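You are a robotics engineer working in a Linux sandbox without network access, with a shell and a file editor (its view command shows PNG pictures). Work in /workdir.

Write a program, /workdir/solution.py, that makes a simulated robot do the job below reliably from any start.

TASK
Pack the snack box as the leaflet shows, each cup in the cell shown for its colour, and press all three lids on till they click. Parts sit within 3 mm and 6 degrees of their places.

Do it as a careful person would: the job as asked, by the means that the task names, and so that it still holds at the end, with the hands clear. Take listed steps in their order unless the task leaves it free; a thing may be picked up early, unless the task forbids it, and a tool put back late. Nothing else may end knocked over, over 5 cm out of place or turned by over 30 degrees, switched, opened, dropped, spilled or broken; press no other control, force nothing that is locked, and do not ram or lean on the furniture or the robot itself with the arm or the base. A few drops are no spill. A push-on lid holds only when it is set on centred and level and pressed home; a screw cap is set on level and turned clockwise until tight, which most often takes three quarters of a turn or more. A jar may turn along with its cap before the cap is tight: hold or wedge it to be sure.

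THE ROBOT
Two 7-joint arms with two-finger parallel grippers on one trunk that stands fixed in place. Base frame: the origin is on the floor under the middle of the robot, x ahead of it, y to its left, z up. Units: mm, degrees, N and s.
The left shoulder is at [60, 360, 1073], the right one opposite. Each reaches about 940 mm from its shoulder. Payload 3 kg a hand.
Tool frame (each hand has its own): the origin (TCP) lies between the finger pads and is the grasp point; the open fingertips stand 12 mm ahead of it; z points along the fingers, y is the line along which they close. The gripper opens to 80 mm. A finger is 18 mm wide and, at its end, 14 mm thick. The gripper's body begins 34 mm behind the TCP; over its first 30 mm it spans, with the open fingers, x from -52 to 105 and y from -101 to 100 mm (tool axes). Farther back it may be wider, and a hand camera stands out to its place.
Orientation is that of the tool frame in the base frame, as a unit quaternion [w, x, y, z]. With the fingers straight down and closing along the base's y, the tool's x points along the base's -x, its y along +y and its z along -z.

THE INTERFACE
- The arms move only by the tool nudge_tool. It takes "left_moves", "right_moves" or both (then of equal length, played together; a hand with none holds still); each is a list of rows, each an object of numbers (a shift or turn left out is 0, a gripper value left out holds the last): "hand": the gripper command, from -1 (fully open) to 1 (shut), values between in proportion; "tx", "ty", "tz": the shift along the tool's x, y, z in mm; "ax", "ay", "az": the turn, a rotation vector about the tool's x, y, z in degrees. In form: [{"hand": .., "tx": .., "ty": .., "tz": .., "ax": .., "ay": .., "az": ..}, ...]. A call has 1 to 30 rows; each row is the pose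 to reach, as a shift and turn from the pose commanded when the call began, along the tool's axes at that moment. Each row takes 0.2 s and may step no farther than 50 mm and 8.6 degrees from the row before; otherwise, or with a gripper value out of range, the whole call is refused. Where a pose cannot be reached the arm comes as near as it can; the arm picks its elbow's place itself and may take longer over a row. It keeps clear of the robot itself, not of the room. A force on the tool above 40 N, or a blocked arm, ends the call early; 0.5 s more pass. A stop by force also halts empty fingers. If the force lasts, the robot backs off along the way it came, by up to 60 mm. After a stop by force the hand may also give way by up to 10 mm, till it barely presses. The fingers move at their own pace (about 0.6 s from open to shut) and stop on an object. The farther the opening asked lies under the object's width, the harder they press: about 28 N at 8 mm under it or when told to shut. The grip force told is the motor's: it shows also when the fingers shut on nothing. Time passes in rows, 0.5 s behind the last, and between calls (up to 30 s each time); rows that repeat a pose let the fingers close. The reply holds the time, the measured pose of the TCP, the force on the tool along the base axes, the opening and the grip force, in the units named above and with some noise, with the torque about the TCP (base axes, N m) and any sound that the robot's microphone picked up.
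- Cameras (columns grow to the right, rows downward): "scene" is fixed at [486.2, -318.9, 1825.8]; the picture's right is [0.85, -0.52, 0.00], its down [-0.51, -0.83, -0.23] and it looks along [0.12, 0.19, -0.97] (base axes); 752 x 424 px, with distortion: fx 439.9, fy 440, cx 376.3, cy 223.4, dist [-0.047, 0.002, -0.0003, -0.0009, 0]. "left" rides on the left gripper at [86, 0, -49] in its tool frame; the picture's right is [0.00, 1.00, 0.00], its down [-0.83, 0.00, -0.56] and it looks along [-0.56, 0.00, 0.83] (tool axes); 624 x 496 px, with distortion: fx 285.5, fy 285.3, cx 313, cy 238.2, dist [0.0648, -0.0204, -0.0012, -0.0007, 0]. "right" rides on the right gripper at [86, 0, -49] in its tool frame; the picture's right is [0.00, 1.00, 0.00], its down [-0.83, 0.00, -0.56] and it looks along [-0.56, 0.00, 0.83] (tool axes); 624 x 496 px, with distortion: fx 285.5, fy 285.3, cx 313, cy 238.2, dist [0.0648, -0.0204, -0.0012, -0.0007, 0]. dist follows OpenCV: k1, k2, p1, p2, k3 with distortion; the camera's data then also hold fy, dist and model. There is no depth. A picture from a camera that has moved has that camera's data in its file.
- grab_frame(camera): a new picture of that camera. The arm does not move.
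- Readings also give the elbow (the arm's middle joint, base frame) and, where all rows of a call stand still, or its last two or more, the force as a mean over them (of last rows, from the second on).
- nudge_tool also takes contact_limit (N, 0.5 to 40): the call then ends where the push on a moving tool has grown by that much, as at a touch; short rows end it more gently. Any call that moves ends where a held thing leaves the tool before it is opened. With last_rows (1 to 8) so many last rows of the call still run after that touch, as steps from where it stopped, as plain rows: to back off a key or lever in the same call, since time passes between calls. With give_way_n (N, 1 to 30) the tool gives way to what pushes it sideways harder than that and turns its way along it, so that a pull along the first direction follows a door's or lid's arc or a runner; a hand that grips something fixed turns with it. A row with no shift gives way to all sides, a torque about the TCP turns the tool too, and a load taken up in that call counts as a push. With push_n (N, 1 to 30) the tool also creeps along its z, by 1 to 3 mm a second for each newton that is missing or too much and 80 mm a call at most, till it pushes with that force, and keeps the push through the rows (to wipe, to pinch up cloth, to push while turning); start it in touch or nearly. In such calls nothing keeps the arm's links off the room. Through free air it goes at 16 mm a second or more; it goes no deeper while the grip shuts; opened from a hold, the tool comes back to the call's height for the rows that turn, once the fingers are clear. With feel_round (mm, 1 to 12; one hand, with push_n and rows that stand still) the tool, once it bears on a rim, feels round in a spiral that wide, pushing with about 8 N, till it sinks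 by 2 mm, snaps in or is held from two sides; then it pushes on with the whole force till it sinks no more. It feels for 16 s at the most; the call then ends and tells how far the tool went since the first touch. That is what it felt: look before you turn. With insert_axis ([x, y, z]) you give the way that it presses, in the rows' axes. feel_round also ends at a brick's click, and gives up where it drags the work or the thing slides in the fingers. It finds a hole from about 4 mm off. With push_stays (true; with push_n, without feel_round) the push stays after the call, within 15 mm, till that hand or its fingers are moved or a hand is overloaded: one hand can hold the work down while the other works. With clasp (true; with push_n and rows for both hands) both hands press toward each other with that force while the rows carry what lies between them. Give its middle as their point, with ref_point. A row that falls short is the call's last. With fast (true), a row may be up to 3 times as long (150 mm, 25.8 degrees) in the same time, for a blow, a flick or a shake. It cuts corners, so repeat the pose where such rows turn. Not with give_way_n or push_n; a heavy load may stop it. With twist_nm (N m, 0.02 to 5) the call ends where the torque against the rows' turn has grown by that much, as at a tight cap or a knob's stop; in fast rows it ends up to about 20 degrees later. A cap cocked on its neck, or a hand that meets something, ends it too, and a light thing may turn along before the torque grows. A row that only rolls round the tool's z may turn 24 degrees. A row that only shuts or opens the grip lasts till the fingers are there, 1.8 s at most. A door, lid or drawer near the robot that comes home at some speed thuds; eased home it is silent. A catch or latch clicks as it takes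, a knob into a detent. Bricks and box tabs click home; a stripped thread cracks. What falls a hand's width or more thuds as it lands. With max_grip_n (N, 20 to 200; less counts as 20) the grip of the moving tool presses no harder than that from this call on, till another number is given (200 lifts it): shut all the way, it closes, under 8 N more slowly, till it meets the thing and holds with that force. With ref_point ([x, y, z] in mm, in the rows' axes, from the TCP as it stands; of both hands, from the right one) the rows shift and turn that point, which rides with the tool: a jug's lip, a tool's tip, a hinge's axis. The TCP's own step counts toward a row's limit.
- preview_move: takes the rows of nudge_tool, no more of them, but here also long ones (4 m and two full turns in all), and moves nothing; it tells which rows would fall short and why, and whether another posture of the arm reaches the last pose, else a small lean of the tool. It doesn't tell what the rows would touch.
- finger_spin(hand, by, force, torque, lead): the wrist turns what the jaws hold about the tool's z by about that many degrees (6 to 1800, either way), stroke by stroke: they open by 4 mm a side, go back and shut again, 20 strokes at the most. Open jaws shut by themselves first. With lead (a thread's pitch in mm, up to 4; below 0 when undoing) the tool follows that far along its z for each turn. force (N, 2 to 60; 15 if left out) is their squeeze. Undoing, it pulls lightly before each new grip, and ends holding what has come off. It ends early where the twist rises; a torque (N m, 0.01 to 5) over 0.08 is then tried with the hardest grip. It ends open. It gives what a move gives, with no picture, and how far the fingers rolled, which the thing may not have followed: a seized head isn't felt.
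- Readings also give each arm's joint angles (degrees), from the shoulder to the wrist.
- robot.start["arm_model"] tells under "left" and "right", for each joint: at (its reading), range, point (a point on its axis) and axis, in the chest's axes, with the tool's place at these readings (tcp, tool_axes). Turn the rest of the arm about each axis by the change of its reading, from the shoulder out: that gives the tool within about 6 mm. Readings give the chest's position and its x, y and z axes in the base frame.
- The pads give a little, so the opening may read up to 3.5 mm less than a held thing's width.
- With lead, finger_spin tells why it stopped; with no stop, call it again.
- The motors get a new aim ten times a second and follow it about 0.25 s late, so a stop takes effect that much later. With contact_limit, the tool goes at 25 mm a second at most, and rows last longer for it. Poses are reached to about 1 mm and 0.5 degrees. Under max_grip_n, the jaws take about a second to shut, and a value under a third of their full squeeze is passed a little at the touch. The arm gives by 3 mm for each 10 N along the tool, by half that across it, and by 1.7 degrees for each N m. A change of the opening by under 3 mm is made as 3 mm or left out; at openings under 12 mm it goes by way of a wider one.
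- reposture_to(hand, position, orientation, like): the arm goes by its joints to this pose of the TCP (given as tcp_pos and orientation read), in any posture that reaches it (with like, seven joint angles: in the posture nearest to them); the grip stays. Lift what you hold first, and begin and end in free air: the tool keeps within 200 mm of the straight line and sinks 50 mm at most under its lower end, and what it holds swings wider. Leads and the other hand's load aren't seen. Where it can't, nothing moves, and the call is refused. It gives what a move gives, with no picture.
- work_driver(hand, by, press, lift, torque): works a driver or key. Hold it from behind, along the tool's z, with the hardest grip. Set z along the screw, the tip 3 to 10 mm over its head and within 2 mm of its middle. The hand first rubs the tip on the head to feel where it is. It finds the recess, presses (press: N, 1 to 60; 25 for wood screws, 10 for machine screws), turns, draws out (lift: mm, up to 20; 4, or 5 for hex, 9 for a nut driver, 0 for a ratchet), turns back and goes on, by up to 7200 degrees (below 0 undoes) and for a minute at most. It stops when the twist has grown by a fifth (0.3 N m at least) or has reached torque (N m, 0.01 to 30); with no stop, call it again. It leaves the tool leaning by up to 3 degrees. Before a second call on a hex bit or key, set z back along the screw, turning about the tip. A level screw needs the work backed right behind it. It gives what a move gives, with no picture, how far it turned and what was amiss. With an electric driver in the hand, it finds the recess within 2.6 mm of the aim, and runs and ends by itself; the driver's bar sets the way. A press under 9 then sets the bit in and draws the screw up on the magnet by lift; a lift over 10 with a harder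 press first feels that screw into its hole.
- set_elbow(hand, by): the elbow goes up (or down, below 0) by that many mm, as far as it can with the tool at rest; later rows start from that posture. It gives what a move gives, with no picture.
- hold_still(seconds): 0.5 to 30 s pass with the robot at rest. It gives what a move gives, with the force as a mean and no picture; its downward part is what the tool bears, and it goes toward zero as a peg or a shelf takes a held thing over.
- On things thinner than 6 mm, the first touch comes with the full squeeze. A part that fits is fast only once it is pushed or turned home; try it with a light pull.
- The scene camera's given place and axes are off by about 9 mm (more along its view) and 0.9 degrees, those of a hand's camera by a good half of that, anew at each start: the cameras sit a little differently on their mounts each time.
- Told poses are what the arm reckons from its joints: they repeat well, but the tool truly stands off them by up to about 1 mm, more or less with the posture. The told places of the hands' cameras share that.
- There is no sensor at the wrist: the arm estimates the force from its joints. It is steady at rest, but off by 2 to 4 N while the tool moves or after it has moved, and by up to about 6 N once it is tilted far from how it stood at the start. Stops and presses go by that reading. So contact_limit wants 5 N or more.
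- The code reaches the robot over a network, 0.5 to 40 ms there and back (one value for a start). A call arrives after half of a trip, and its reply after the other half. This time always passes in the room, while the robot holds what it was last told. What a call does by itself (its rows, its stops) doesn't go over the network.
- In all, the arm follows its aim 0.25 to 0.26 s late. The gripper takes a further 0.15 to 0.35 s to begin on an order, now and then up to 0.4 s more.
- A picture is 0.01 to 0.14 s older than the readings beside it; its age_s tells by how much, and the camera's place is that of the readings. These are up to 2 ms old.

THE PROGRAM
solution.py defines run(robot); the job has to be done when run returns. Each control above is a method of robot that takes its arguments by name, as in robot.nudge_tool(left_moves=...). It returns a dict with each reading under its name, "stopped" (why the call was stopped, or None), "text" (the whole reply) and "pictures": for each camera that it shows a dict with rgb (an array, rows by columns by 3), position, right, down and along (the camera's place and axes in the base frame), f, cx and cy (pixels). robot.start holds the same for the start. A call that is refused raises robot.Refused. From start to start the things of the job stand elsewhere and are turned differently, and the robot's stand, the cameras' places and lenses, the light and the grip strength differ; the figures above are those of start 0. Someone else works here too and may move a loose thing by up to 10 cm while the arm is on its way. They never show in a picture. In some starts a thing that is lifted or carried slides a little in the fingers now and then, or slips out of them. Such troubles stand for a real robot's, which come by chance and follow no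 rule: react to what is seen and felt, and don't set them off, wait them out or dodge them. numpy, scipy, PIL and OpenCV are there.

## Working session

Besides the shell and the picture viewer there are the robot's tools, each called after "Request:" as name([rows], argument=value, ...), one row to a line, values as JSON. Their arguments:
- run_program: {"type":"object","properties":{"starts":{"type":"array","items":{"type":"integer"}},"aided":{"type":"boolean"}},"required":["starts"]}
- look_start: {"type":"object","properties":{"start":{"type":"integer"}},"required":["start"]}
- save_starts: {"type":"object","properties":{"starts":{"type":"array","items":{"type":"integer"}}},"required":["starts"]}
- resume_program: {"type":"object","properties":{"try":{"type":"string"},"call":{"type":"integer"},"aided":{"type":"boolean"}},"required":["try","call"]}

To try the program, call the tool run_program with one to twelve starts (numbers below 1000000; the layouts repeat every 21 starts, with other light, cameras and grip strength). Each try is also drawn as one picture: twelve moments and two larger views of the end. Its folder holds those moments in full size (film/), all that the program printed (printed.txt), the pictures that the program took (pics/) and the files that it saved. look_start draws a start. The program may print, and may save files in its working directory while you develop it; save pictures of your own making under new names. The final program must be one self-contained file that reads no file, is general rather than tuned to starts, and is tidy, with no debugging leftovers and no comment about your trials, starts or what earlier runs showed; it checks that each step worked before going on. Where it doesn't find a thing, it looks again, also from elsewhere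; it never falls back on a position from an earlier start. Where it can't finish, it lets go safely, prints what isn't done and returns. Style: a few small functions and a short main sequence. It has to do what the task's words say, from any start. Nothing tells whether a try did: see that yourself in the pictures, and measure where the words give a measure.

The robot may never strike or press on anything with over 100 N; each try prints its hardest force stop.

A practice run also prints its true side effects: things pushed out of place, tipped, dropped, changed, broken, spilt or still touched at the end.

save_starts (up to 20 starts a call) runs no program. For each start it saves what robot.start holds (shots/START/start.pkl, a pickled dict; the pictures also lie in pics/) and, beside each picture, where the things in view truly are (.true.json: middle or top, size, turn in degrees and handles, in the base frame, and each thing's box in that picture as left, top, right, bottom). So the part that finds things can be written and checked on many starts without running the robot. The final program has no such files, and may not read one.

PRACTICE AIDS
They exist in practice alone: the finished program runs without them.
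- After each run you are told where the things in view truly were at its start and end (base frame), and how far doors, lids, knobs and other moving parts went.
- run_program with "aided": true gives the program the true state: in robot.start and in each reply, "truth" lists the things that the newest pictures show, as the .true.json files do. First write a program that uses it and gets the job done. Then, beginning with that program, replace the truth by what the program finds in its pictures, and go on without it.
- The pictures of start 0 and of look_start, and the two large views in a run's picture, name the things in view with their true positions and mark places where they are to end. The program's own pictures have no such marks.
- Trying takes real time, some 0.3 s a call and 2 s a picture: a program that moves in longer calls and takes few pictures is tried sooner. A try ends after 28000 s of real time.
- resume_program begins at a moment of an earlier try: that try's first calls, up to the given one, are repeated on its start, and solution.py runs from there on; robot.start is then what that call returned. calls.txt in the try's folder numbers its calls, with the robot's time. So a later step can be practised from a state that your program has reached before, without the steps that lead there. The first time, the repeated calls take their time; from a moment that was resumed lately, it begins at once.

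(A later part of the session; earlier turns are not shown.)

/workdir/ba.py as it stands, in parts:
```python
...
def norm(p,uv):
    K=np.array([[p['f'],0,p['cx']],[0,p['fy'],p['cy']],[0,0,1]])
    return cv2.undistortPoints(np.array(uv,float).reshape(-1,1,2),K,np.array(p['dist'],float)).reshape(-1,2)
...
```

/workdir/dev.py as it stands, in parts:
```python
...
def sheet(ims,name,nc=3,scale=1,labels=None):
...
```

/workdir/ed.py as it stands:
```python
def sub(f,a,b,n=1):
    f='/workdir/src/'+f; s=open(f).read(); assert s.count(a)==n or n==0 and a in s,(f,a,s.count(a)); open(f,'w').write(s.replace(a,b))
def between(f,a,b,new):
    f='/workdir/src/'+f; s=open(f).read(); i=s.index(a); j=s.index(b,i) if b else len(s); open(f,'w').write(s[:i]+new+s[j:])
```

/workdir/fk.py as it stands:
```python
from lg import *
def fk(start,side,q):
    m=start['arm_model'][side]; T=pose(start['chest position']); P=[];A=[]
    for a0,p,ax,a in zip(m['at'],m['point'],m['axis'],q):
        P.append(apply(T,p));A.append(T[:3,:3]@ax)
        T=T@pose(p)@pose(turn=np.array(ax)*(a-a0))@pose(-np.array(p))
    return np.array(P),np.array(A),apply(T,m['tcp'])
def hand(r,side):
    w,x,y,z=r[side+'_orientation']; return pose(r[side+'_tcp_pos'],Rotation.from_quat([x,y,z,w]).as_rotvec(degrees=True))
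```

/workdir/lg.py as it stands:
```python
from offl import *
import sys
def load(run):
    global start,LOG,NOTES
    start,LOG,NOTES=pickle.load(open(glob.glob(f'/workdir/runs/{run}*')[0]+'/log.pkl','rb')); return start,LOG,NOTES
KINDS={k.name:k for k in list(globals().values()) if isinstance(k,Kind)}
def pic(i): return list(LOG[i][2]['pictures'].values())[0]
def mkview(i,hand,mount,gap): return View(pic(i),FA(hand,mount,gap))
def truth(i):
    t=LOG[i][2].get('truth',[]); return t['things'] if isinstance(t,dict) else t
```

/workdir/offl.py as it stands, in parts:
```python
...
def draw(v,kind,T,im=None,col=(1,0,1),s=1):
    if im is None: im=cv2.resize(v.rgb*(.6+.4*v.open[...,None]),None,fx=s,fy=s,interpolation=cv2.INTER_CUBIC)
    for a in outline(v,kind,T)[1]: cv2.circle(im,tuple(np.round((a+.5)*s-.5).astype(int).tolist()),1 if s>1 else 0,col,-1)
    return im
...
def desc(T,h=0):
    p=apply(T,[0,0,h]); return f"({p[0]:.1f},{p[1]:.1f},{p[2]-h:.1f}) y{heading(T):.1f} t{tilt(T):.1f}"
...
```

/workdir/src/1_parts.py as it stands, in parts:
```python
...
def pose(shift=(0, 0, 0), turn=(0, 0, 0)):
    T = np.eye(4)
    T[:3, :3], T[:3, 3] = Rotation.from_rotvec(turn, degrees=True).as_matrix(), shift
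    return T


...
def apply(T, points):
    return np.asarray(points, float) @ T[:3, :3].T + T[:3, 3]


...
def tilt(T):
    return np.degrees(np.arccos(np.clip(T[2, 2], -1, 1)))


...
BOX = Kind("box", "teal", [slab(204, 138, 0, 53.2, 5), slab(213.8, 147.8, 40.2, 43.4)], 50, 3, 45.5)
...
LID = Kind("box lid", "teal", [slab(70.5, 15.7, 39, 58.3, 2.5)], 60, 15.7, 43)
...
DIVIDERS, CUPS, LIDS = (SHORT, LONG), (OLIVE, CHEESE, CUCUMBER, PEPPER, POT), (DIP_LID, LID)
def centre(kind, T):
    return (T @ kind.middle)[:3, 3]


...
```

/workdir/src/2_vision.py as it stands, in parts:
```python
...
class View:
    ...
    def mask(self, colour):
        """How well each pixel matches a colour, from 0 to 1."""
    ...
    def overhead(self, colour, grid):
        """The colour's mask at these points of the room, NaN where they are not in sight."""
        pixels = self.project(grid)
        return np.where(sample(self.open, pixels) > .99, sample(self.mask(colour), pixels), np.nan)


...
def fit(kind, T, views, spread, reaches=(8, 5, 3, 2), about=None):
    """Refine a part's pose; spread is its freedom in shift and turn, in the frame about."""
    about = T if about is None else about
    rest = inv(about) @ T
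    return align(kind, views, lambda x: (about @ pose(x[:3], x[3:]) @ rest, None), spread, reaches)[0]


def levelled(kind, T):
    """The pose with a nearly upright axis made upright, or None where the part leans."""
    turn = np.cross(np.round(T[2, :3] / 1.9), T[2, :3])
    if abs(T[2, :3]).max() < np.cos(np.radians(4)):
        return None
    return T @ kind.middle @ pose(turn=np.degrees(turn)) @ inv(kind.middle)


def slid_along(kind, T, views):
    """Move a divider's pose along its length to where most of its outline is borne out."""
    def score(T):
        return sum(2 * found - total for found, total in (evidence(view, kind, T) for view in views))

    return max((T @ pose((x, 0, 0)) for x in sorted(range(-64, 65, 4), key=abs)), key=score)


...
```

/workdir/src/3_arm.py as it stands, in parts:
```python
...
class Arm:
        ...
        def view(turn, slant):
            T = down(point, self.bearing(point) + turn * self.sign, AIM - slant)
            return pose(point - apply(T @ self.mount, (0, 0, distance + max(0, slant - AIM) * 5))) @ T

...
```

```bash
cd /workdir; python3 - <<'P'
from fk import *
ims=[]
for run,n,k in (('012_start9',19,1),('012_start9',21,1),('012_start17',77,1),('012_start17',77,0)):
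    start,LOG,NOTES=load(run); v=mkview(*NOTES[n][3][k]); ims.append(u8(v.rgb*1.1))
sheet(ims,'a.jpg',2,1.3)
for t in truth(NOTES[77][3][1][0]): print(t)
P
```

```text
{'name': 'snack box', 'centre': [669.0, -6.0, 767.0], 'size': [214.0, 148.0, 54.0], 'yaw': 28.0, 'tilt': 0, 'foot_top_z': [740.0, 794.0]}
{'name': 'cooling block', 'centre': [610.0, -37.0, 754.0], 'size': [58.0, 126.0, 20.0], 'yaw': -152.0, 'tilt': 0, 'foot_top_z': [744.0, 764.0]}
{'name': 'cooling block', 'centre': [727.0, 26.0, 754.0], 'size': [58.0, 126.0, 20.0], 'yaw': -153.0, 'tilt': 0, 'foot_top_z': [744.0, 764.0]}
{'name': 'cooling block', 'centre': [668.0, -6.0, 754.0], 'size': [58.0, 126.0, 20.0], 'yaw': 28.0, 'tilt': 0, 'foot_top_z': [744.0, 764.0]}
{'name': 'short divider', 'centre': [640.0, -22.0, 768.0], 'size': [130.0, 3.0, 48.0], 'yaw': 118.0, 'tilt': 0, 'foot_top_z': [744.0, 792.0]}
{'name': 'short divider', 'centre': [698.0, 9.0, 768.0], 'size': [130.0, 3.0, 48.0], 'yaw': 118.0, 'tilt': 0, 'foot_top_z': [744.0, 792.0]}
{'name': 'long divider', 'centre': [669.0, -6.0, 778.0], 'size': [196.0, 3.0, 28.0], 'yaw': -152.0, 'tilt': 0, 'foot_top_z': [764.0, 792.0]}
{'name': 'pepper cup', 'centre': [675.0, -393.0, 770.0], 'size': [52.0, 52.0, 44.0], 'yaw': -2.0, 'tilt': 0, 'foot_top_z': [748.0, 792.0]}
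{'name': 'cucumber cup', 'centre': [559.0, -315.0, 770.0], 'size': [52.0, 52.0, 44.0], 'yaw': -86.0, 'tilt': 0, 'foot_top_z': [748.0, 792.0]}
{'name': 'cheese cup', 'centre': [643.0, -308.0, 770.0], 'size': [52.0, 52.0, 44.0], 'yaw': -86.0, 'tilt': 0, 'foot_top_z': [748.0, 792.0]}
{'name': 'olive cup', 'centre': [678.0, -185.0, 776.0], 'size': [52.0, 52.0, 44.0], 'yaw': -45.0, 'tilt': 73, 'foot_top_z': [735.0, 817.0]}
{'name': 'hummus pot', 'centre': [727.0, -302.0, 770.0], 'size': [52.0, 52.0, 44.0], 'yaw': -86.0, 'tilt': 0, 'foot_top_z': [748.0, 792.0]}
{'name': 'hummus pot', 'centre': [717.0, -223.0, 770.0], 'size': [52.0, 52.0, 44.0], 'yaw': -98.0, 'tilt': 0, 'foot_top_z': [748.0, 792.0]}
{'name': 'dip lid', 'centre': [844.0, -286.0, 754.0], 'size': [58.0, 58.0, 12.0], 'yaw': -33.0, 'tilt': 0, 'foot_top_z': [748.0, 760.0]}
{'name': 'dip lid', 'centre': [777.0, -396.0, 754.0], 'size': [58.0, 58.0, 12.0], 'yaw': -26.0, 'tilt': 0, 'foot_top_z': [748.0, 760.0]}
{'name': 'snack box lid', 'centre': [790.0, 309.0, 778.0], 'size': [213.0, 147.0, 60.0], 'yaw': -90.0, 'tilt': 0, 'foot_top_z': [748.0, 808.0]}
```

View /workdir/tmp/a.jpg

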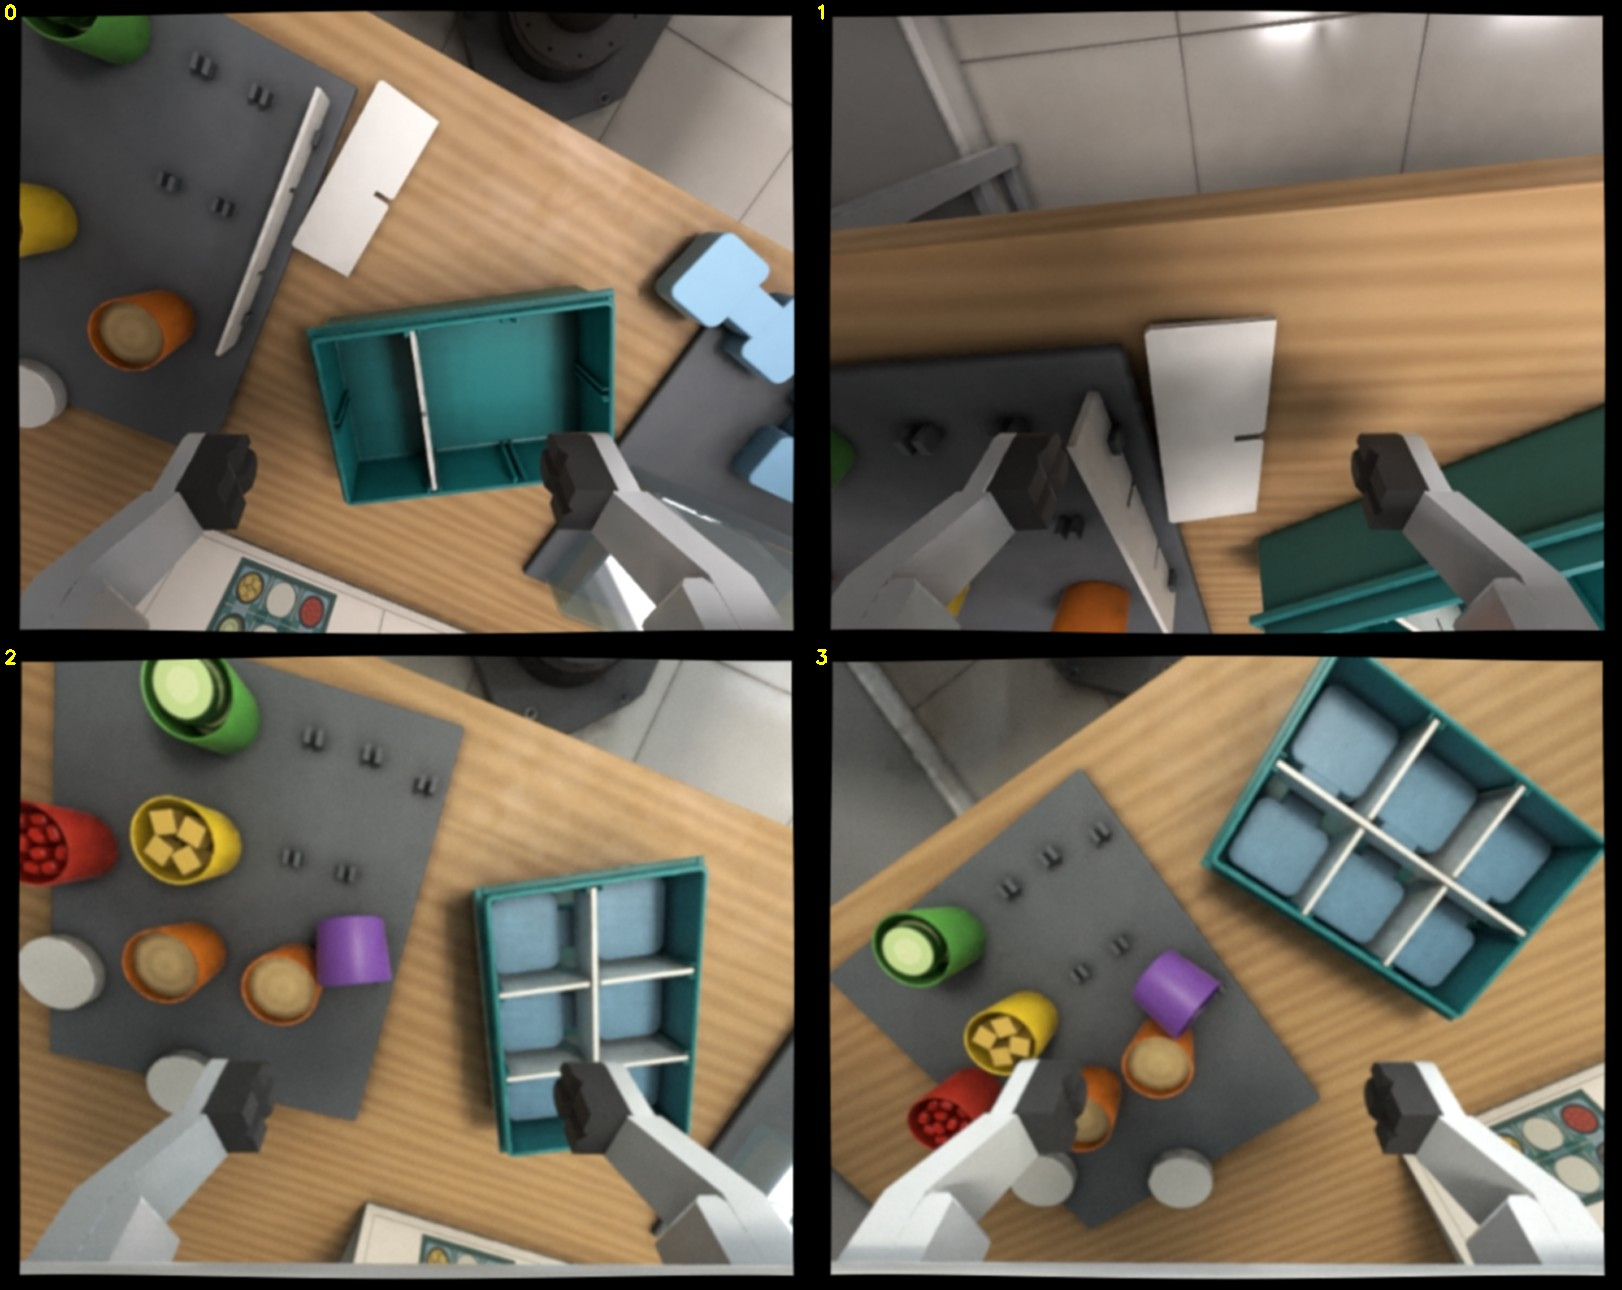

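```bash
cd /workdir; cp -r src tmp/src_012; python3 - <<'P'
from ed import *
between('2_vision.py','def slid_along','def stencil','''def slid_along(kind, T, views):
    """Move a divider's pose along its length to where it covers the most white."""
    half, shifts = kind.pieces[0][:, 0].max(), np.arange(-64, 65)
    x, z = np.meshgrid(np.arange(-half - 64, half + 65), np.linspace(.2, 1, 6) * kind.height)
    white = np.nansum([view.overhead("white", apply(T, np.dstack([x, 0 * x, z]))) - .15 for view in views], (0, 1))
    score = np.convolve(white, np.ones(int(2 * half) + 1), "valid") - .15 * len(views) * abs(shifts)
    return T @ pose((shifts[score.argmax()], 0, 0))


def settle(kind, T, views, lean=10):
    """Refine the pose of a loose part; lean is how far its tilt may be off."""
    if kind is BOX:
        return fit(kind, T, views, (20, 20, .3 if views[0].arm.calibrated else 15, 0, 0, 10), (16, 16, 8, 5, 3, 2))
    lean = min(lean, 1) if (kind in DIVIDERS or kind is LID) and tilt(T) < 4 else lean

    def refined(T, reaches):
        about = T @ kind.middle if kind.round else pose(centre(kind, T))
        return fit(kind, T, views, (10, 10, lean / 2, lean, lean, 0 if kind.round else 8), reaches, about)

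    T = refined(T, (10, 8, 5, 3, 2))
    if kind in DIVIDERS:
        T = slid_along(kind, T, views)
    level = levelled(kind, T)
    if level is None:
        return refined(T, (5, 3, 2))
    return fit(kind, level, views, (5, 5, lean / 4, 0, 0, 0 if kind.round else 3), (5, 3, 2), pose(centre(kind, level)))


''')
P
cat > t14.py <<'P'
# re-run settle on the logged locate/pick notes against the truth
from fk import *
np.set_printoptions(precision=1)
names=sys.argv[1].split(',')
for run in sys.argv[2:]:
    start,LOG,NOTES=load(run); prev=None; out=[]
    for n,(what,name,T,vs) in enumerate(NOTES):
        if what=='stray': prev=T
        if not any(s in name for s in names) or what not in('locate','pick'): continue
        kind=KINDS[name]; views=[mkview(*v) for v in vs]
        th=min([t for t in truth(vs[-1][0]) if t['name'].endswith(name)],key=lambda t:norm(t['centre']-centre(kind,T)))
        g=prev if prev is not None and norm(centre(kind,prev)-centre(kind,T))<45 else T@pose((np.random.uniform(-25,25)*(kind in DIVIDERS),0,0))
        P=settle(kind,g,views,.5 if what=='locate' else 2); prev=P if what=='locate' else None
        e=(th['centre']-centre(kind,P))
        out.append(f"{n}{what[0]} {e} t{tilt(P):.0f}/{th['tilt']}")
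    print(run,' | '.join(out))
P
python3 t14.py divider 012_start17 011_start9 010_start0 010_start3 010_start4 010_start6 010_start8 010_start12 010_start13 010_start15 010_start18; python3 t14.py olive 012_start17
```

```text
012_start17 11l [-0.2 -1.4 -0.8] t0/0 | 12p [-0.6 -1.6 -1. ] t0/0 | 16l [-0.7 -1.4 -0.8] t0/0 | 17p [-0.9 -1.7 -0.9] t0/0 | 20l [-0.  -1.2 -0.7] t0/0 | 21p [-1.1 -1.9  0.2] t0/0 | 49l [-0.8 -0.7  0.1] t0/0 | 50p [-0.7 -0.8 -0.1] t0/0 | 53l [ 2.7 -0.8  1.1] t0/4 | 54p [ 1.8 -2.6  1.4] t8/4 | 58l [ 0.2 -2.4 -1.6] t6/3 | 59p [-0.7 -3.4 -0.3] t7/3 | 67l [-1.  -0.4  0.2] t7/7 | 68p [-1.2 -0.3  1.4] t7/7
011_start9 11l [-0.4  0.1 -0.5] t0/0 | 12p [-0.3 -0.  -0.3] t0/0 | 34l [-0.1 -0.1  1.2] t0/0 | 35p [-0.4  0.3  0. ] t0/0 | 57l [-0.1  0.4 -0. ] t0/0 | 58p [-0.4  0.1  0.5] t0/0 | 80l [0.4 0.2 0.9] t0/0 | 81p [0.1 0.2 0.6] t0/0 | 103l [ 0.6 -0.2  0.9] t0/0 | 104p [-0.2 -0.1  0.7] t0/0 | 126l [ 0.5 -0.4  0.5] t0/0 | 127p [ 0.2 -0.3  0.1] t0/0 | 149l [  0.9 -38.1   0.2] t6/0 | 150p [  0.1 -41.5   1.2] t12/0 | 172l [0.4 0.2 0.5] t0/0 | 173p [-0.2 -0.   1. ] t0/0
010_start0 11l [-1.   0.9  0. ] t0/0 | 12p [-0.6  0.4  0.3] t0/0 | 19l [-0.1  1.1 -0.7] t0/0 | 20p [-0.3  0.6  0.4] t0/0 | 55l [-0.3 -0.   0.7] t0/0 | 56p [ 0.  -0.1  0.8] t0/0
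010_start3 7l [-0.2 -0.1  0. ] t0/0 | 8p [-0.5 -0.3  0.4] t0/0 | 15l [ 0.3 -0.1 -0.2] t0/0 | 16p [-0.  -0.3  0.2] t0/0 | 51l [-0.7 -0.5  0.4] t0/0 | 52p [-0.2  0.1 -0.8] t0/0
010_start4 7l [ 7.3 -0.1 -0.3] t0/0 | 8p [ 0.4 -0.6  0.2] t0/0 | 15l [ 8.8 -0.7 -0.7] t0/0 | 16p [ 0.7 -0.8 -1.1] t0/0 | 57l [-0.3 -1.6  0.3] t5/0 | 58p [ 0.  -1.7  0.4] t5/0
010_start6 11l [-0.  -0.8 -0.2] t0/0 | 12p [ 0.  -1.2  0. ] t0/0 | 19l [ 0.1 -0.5 -0.8] t0/0 | 20p [-0.2 -1.5  0.1] t0/0 | 59l [ 6.  -1.7  0.3] t5/0 | 60p [ 0.5 -2.   2.9] t5/0
010_start8 11l [-0.2 -0.5  0.4] t0/0 | 12p [-0.3 -0.6  0.3] t0/0 | 19l [22.5 -0.7 -0.1] t0/0 | 20p [-0.1 -0.6 -0.4] t0/0 | 55l [-0.3 -1.1  0.8] t0/0 | 56p [-0.1 -0.5 -0.4] t0/0
010_start12 8l [-0.2 -0.4 -0.2] t0/0 | 9p [-0.4 -0.5  0.1] t0/0 | 16l [-0.1 -0.4 -0.5] t0/0 | 17p [-0.2 -0.4 -0.5] t0/0 | 54l [ 0.3 -0.2  0.1] t0/0 | 55p [-0.2 -0.6  0.8] t0/0
010_start13 13l [-0.  -0.4  0. ] t0/0 | 14p [ 0.3 -0.3 -0.1] t0/0 | 21l [-0.3 -0.3 -0.5] t0/0 | 22p [ 0.1 -0.6  0.5] t0/0 | 51l [ 138.4 -434.6    0.7] t0/0 | 55l [-0.6 -0.9  0.7] t0/0 | 56p [-0.7 -0.6 -0.5] t0/0
010_start15 11l [-0.5 -0.1  0.2] t0/0 | 12p [-0.4 -0.1  0.1] t0/0 | 19l [-0.2 -0.1 -0.5] t0/0 | 20p [-0.2 -0.1 -0.5] t0/0 | 57l [-0.5  0.   0.8] t0/0 | 58p [ 0.1 -0.2  1. ] t0/0 | 59l [ 1.8 -0.6  0.9] t6/0 | 60p [ 0.8 -1.2  1.9] t6/0 | 61l [ 0.4 -0.9  0.7] t6/0 | 62p [ 0.1 -1.3  1.1] t7/0 | 63l [ 0.4 -1.1  0.7] t6/0 | 64p [ 0.2 -1.3  0.3] t7/0
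010_start18 7l [ 0.1 -0.1  0. ] t0/0 | 8p [-0.1  0.1 -0.6] t0/0 | 15l [-0.2  0.1 -0.2] t0/0 | 16p [-0.8  0.2 -0.6] t0/0 | 53l [4.2 0.1 0.4] t0/0 | 54p [-0.5  0.8 -1.7] t0/0
012_start17 74l [-0.4 -0.4 -3.2] t0/0 | 75p [-0.  -0.9 -1.1] t0/0 | 78l [ 1.7 -1.6  2.8] t81/73 | 79p [-0.7 -2.  -0.3] t72/73 | 82l [-0.7 -1.1  0.1] t73/73 | 83p [-0.7 -1.4 -0.1] t73/73 | 86l [ 1.2 -1.  -1.9] t80/75
```

```bash
cd /workdir; cat > t15.py <<'P'
from fk import *
ims=[]
for run,n in (('010_start8',19),('010_start4',15),('010_start6',59)):
    start,LOG,NOTES=load(run); what,name,T,vs=NOTES[n]; kind=KINDS[name]; views=[mkview(*v) for v in vs]; v=views[0]
    half=kind.pieces[0][:,0].max()
    x, z = np.meshgrid(np.arange(-half - 64, half + 65), np.linspace(.2, 1, 6) * kind.height)
    w=v.overhead("white", apply(T, np.dstack([x, 0 * x, z])))
    print(run,desc(T)); print((np.nan_to_num(w[:,::6],nan=-.1)*9).astype(int))
    ims+=[u8(draw(v,kind,T)),u8(np.dstack([v.mask('white')]*3))]
sheet(ims,'a.jpg',2,.8)
P
python3 t15.py
```

```text
010_start8 (609.9,-234.1,748.0) y0.1 t0.3
[[0 0 0 0 4 4 4 5 6 6 5 3 3 2 1 2 1 2 2 1 1 1 2 2 1 1 1 0 1 0 1 2 2 1 2 2 2 2 2 1 1 1 1 0]
 [0 0 0 0 0 4 4 5 6 7 5 4 3 3 2 2 2 2 2 2 1 4 2 2 2 2 1 1 1 1 2 2 3 1 2 2 2 2 1 1 1 1 1 0]
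 [0 0 0 0 0 6 4 5 5 8 7 5 4 4 3 3 3 3 3 3 2 8 3 3 2 2 2 2 3 2 3 3 3 2 2 2 2 2 1 1 1 1 0 0]
 [0 0 0 0 0 0 3 5 5 5 9 8 9 7 8 7 8 7 7 7 7 8 6 7 6 6 6 7 7 6 7 8 7 2 2 2 2 2 1 1 1 1 0 0]
 [0 0 0 0 0 0 0 4 5 4 8 9 9 9 9 9 9 9 9 9 9 8 9 9 9 9 9 9 9 9 9 9 9 2 2 2 2 1 2 2 1 0 0 0]
 [0 0 0 0 0 0 0 3 5 5 5 9 9 9 9 9 9 9 9 9 9 9 9 9 9 9 9 9 9 9 9 9 9 2 3 2 2 1 2 1 1 0 0 0]]
010_start4 (545.4,-185.2,748.7) y1.1 t1.2
[[0 0 0 0 0 0 0 0 1 3 4 3 1 1 0 0 0 0 0 0 0 3 0 0 0 0 0 0 0 0 0 0 0 0 0 0 0 0 0 0 0 0 0 0]
 [0 0 0 0 0 0 0 0 0 5 5 5 4 3 3 2 1 1 1 0 0 6 0 1 0 0 0 0 0 0 0 0 0 0 0 0 0 0 0 0 0 0 0 0]
 [0 0 0 0 0 0 0 0 0 6 9 8 8 7 6 6 5 6 5 5 4 7 4 4 3 3 3 2 2 1 1 1 2 0 0 0 0 0 0 0 0 0 0 0]
 [0 0 0 0 0 0 0 0 0 0 9 9 9 9 9 9 9 9 9 8 8 6 8 8 8 7 7 7 6 6 5 5 5 0 0 0 0 0 0 0 0 0 0 0]
 [0 0 0 0 0 0 0 0 0 0 6 9 9 9 9 9 9 9 9 9 9 8 9 9 9 9 9 9 8 9 8 8 8 0 0 0 0 0 0 0 0 0 0 0]
 [0 0 0 0 0 0 0 0 0 0 0 9 9 9 9 9 9 9 9 9 9 9 9 9 9 9 9 9 9 9 9 9 9 0 0 0 0 0 0 0 1 0 0 0]]
010_start6 (698.5,-204.3,748.0) y-1.2 t4.5
[[0 0 0 0 0 0 0 0 0 8 8 8 8 8 8 8 8 8 9 9 8 8 8 9 8 8 8 7 7 6 6 6 6 5 5 4 4 5 4 4 3 3 2 3 4 0 0 0 0 0 0 0 0 0 0]
 [0 0 0 0 0 0 0 0 0 7 9 8 8 8 8 9 9 8 8 9 9 8 9 9 8 8 8 8 7 6 6 6 6 6 5 5 5 5 4 4 4 3 3 3 4 0 0 0 0 0 0 0 0 0 0]
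 [0 0 0 0 0 0 0 0 0 0 9 8 8 9 9 9 8 9 9 9 9 9 9 9 9 9 8 8 8 7 6 7 7 6 6 5 5 5 5 4 4 3 3 4 4 0 0 0 0 0 0 0 0 0 0]
 [0 0 0 0 0 0 0 0 0 0 8 9 9 9 9 9 9 9 9 9 9 9 9 9 9 8 9 8 8 7 7 7 7 6 6 5 5 5 5 4 4 3 4 4 0 0 0 0 0 0 0 0 0 0 0]
 [0 0 0 0 0 0 0 0 0 0 0 9 9 9 9 9 9 9 9 9 9 9 9 9 9 9 9 9 8 7 7 7 7 7 6 5 5 5 5 5 4 4 4 4 0 0 0 0 0 0 0 0 0 0 0]
 [0 0 0 0 0 0 0 0 0 0 0 9 9 9 9 9 9 9 9 9 9 9 9 9 9 9 9 9 8 7 7 7 7 7 5 5 5 5 5 4 4 4 4 4 0 0 0 0 0 0 0 0 0 0 0]]
```

View /workdir/tmp/a.jpg

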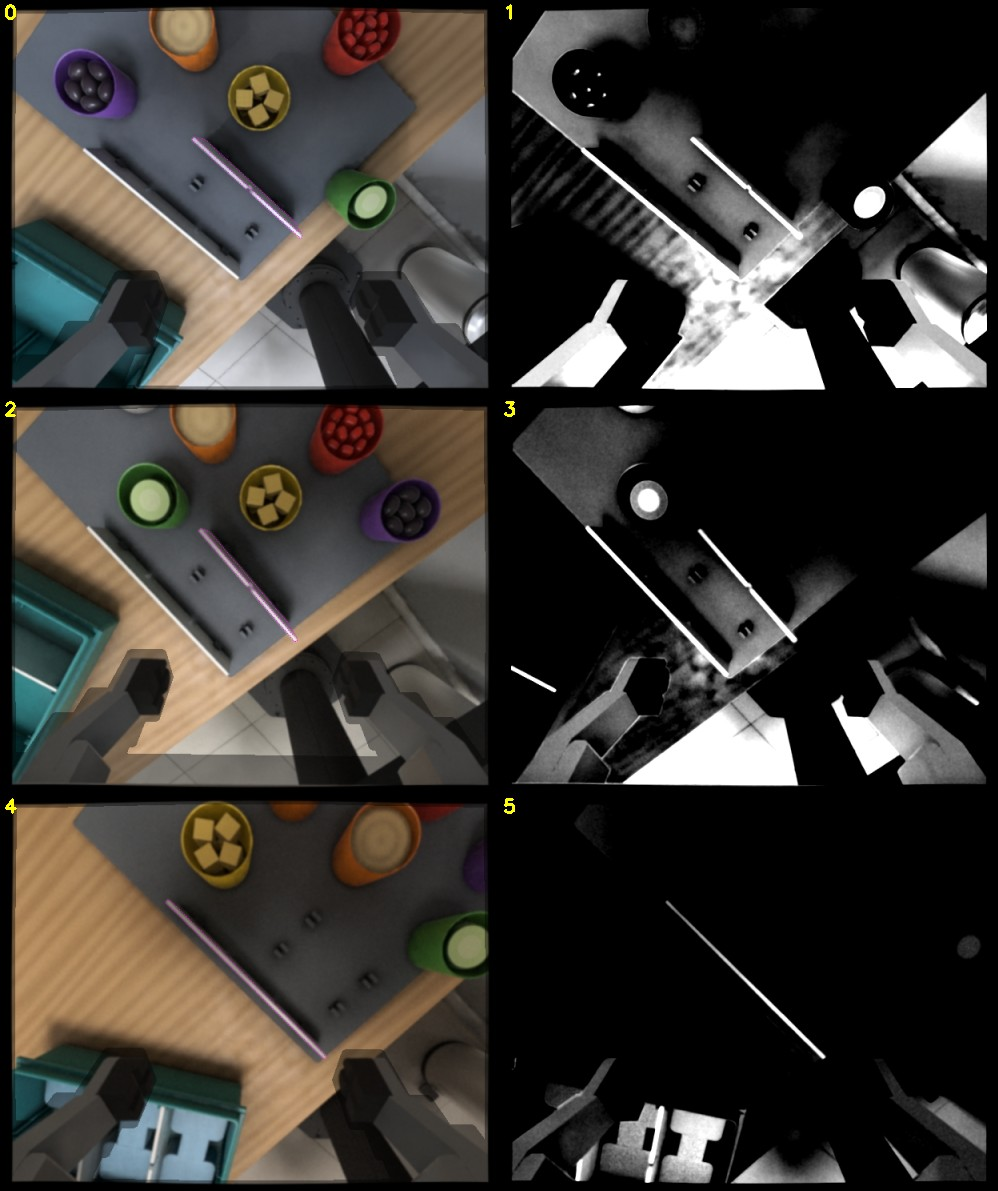

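```bash
cd /workdir; python3 - <<'P'
from ed import *
sub('2_vision.py','np.linspace(.2, 1, 6) * kind.height','np.linspace(.8, 1, 5) * kind.height')
P
python3 t14.py divider 012_start17 010_start0 010_start3 010_start4 010_start6 010_start8 010_start12 010_start15 010_start18 010_start7| sed -E 's/ +/ /g'; cat src/2_vision.py | grep -n "def " | wc -l
```

```text
012_start17 11l [-0.2 -1.4 -0.8] t0/0 | 12p [-0.6 -1.6 -1. ] t0/0 | 16l [-0.7 -1.4 -0.8] t0/0 | 17p [-0.9 -1.7 -0.9] t0/0 | 20l [-0. -1.2 -0.7] t0/0 | 21p [-1.1 -1.9 0.2] t0/0 | 49l [-0.8 -0.7 0.1] t0/0 | 50p [-0.7 -0.8 -0.1] t0/0 | 53l [ 2.6 -0.8 1.1] t0/4 | 54p [ 1.8 -2.7 1.4] t8/4 | 58l [ 0.3 -2.5 -1.5] t6/3 | 59p [-0.6 -3.4 -0.3] t7/3 | 67l [-1. -0.4 0.2] t7/7 | 68p [-1.2 -0.3 1.5] t7/7
010_start0 11l [-1.1 0.9 0. ] t0/0 | 12p [-0.6 0.4 0.2] t0/0 | 19l [-0.2 1.1 -0.7] t0/0 | 20p [-0.3 0.6 0.4] t0/0 | 55l [-0.4 -0. 0.7] t0/0 | 56p [ 0. -0.1 0.8] t0/0
010_start3 7l [-0.2 -0.1 0.1] t0/0 | 8p [-0.5 -0.3 0.4] t0/0 | 15l [ 0.3 -0.1 -0.3] t0/0 | 16p [-0. -0.3 0.2] t0/0 | 51l [-0.7 -0.5 0.4] t0/0 | 52p [-0.2 0.1 -0.8] t0/0
010_start4 7l [ 0.7 -0.2 -0.3] t0/0 | 8p [ 0.4 -0.6 0.2] t0/0 | 15l [ 0.8 -0.9 -0.6] t0/0 | 16p [ 0.6 -0.8 -0.8] t0/0 | 57l [-0.3 -1.6 0.3] t5/0 | 58p [ 0. -1.7 0.4] t5/0
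010_start6 11l [ 0. -0.8 -0.2] t0/0 | 12p [ 0. -1.2 0. ] t0/0 | 19l [ 0. -0.6 -0.7] t0/0 | 20p [-0.2 -1.5 0.1] t0/0 | 59l [ 0.5 -1.6 0.3] t4/0 | 60p [ 0.5 -2. 2.9] t5/0
010_start8 11l [-0.2 -0.5 0.4] t0/0 | 12p [-0.3 -0.6 0.3] t0/0 | 19l [-0. -0.7 -0. ] t0/0 | 20p [-0.2 -0.6 -0.3] t0/0 | 55l [-0.4 -1.1 0.9] t0/0 | 56p [-0.1 -0.5 -0.3] t0/0
010_start12 8l [-0.2 -0.3 -0.3] t0/0 | 9p [-0.4 -0.5 0.1] t0/0 | 16l [-0.1 -0.4 -0.5] t0/0 | 17p [-0.2 -0.4 -0.5] t0/0 | 54l [ 0.3 -0.2 0.1] t0/0 | 55p [-0.2 -0.6 0.8] t0/0
010_start15 11l [-0.5 -0.1 0.2] t0/0 | 12p [-0.4 -0.1 0.1] t0/0 | 19l [-0.2 -0.1 -0.5] t0/0 | 20p [-0.3 -0.1 -0.5] t0/0 | 57l [-0.7 -0. 0.8] t0/0 | 58p [ 0.1 -0.2 1. ] t0/0 | 59l [ 0.6 -0.7 0.9] t6/0 | 60p [ 0.1 -1.3 1.8] t6/0 | 61l [ 0.4 -0.9 0.7] t6/0 | 62p [ 0.1 -1.3 1.1] t7/0 | 63l [ 0.4 -1.1 0.7] t6/0 | 64p [ 0.3 -1.3 0.3] t7/0
010_start18 7l [ 0.1 -0.1 0.1] t0/0 | 8p [-0.1 0.1 -0.6] t0/0 | 15l [-0.2 0.1 -0.1] t0/0 | 16p [-0.8 0.2 -0.6] t0/0 | 53l [-0.1 -0. 0.4] t0/0 | 54p [-0.7 0.7 -1.7] t0/0
010_start7 11l [-0.7 -0.2 0.2] t0/0 | 12p [-1.1 -0.1 -0.1] t0/0 | 19l [-0.7 -0.2 0.2] t0/0 | 20p [-0.9 -0.1 -0.1] t0/0 | 55l [-0.7 -0.7 0.5] t0/0 | 56p [-1.1 -0.2 -1. ] t0/0
31
```

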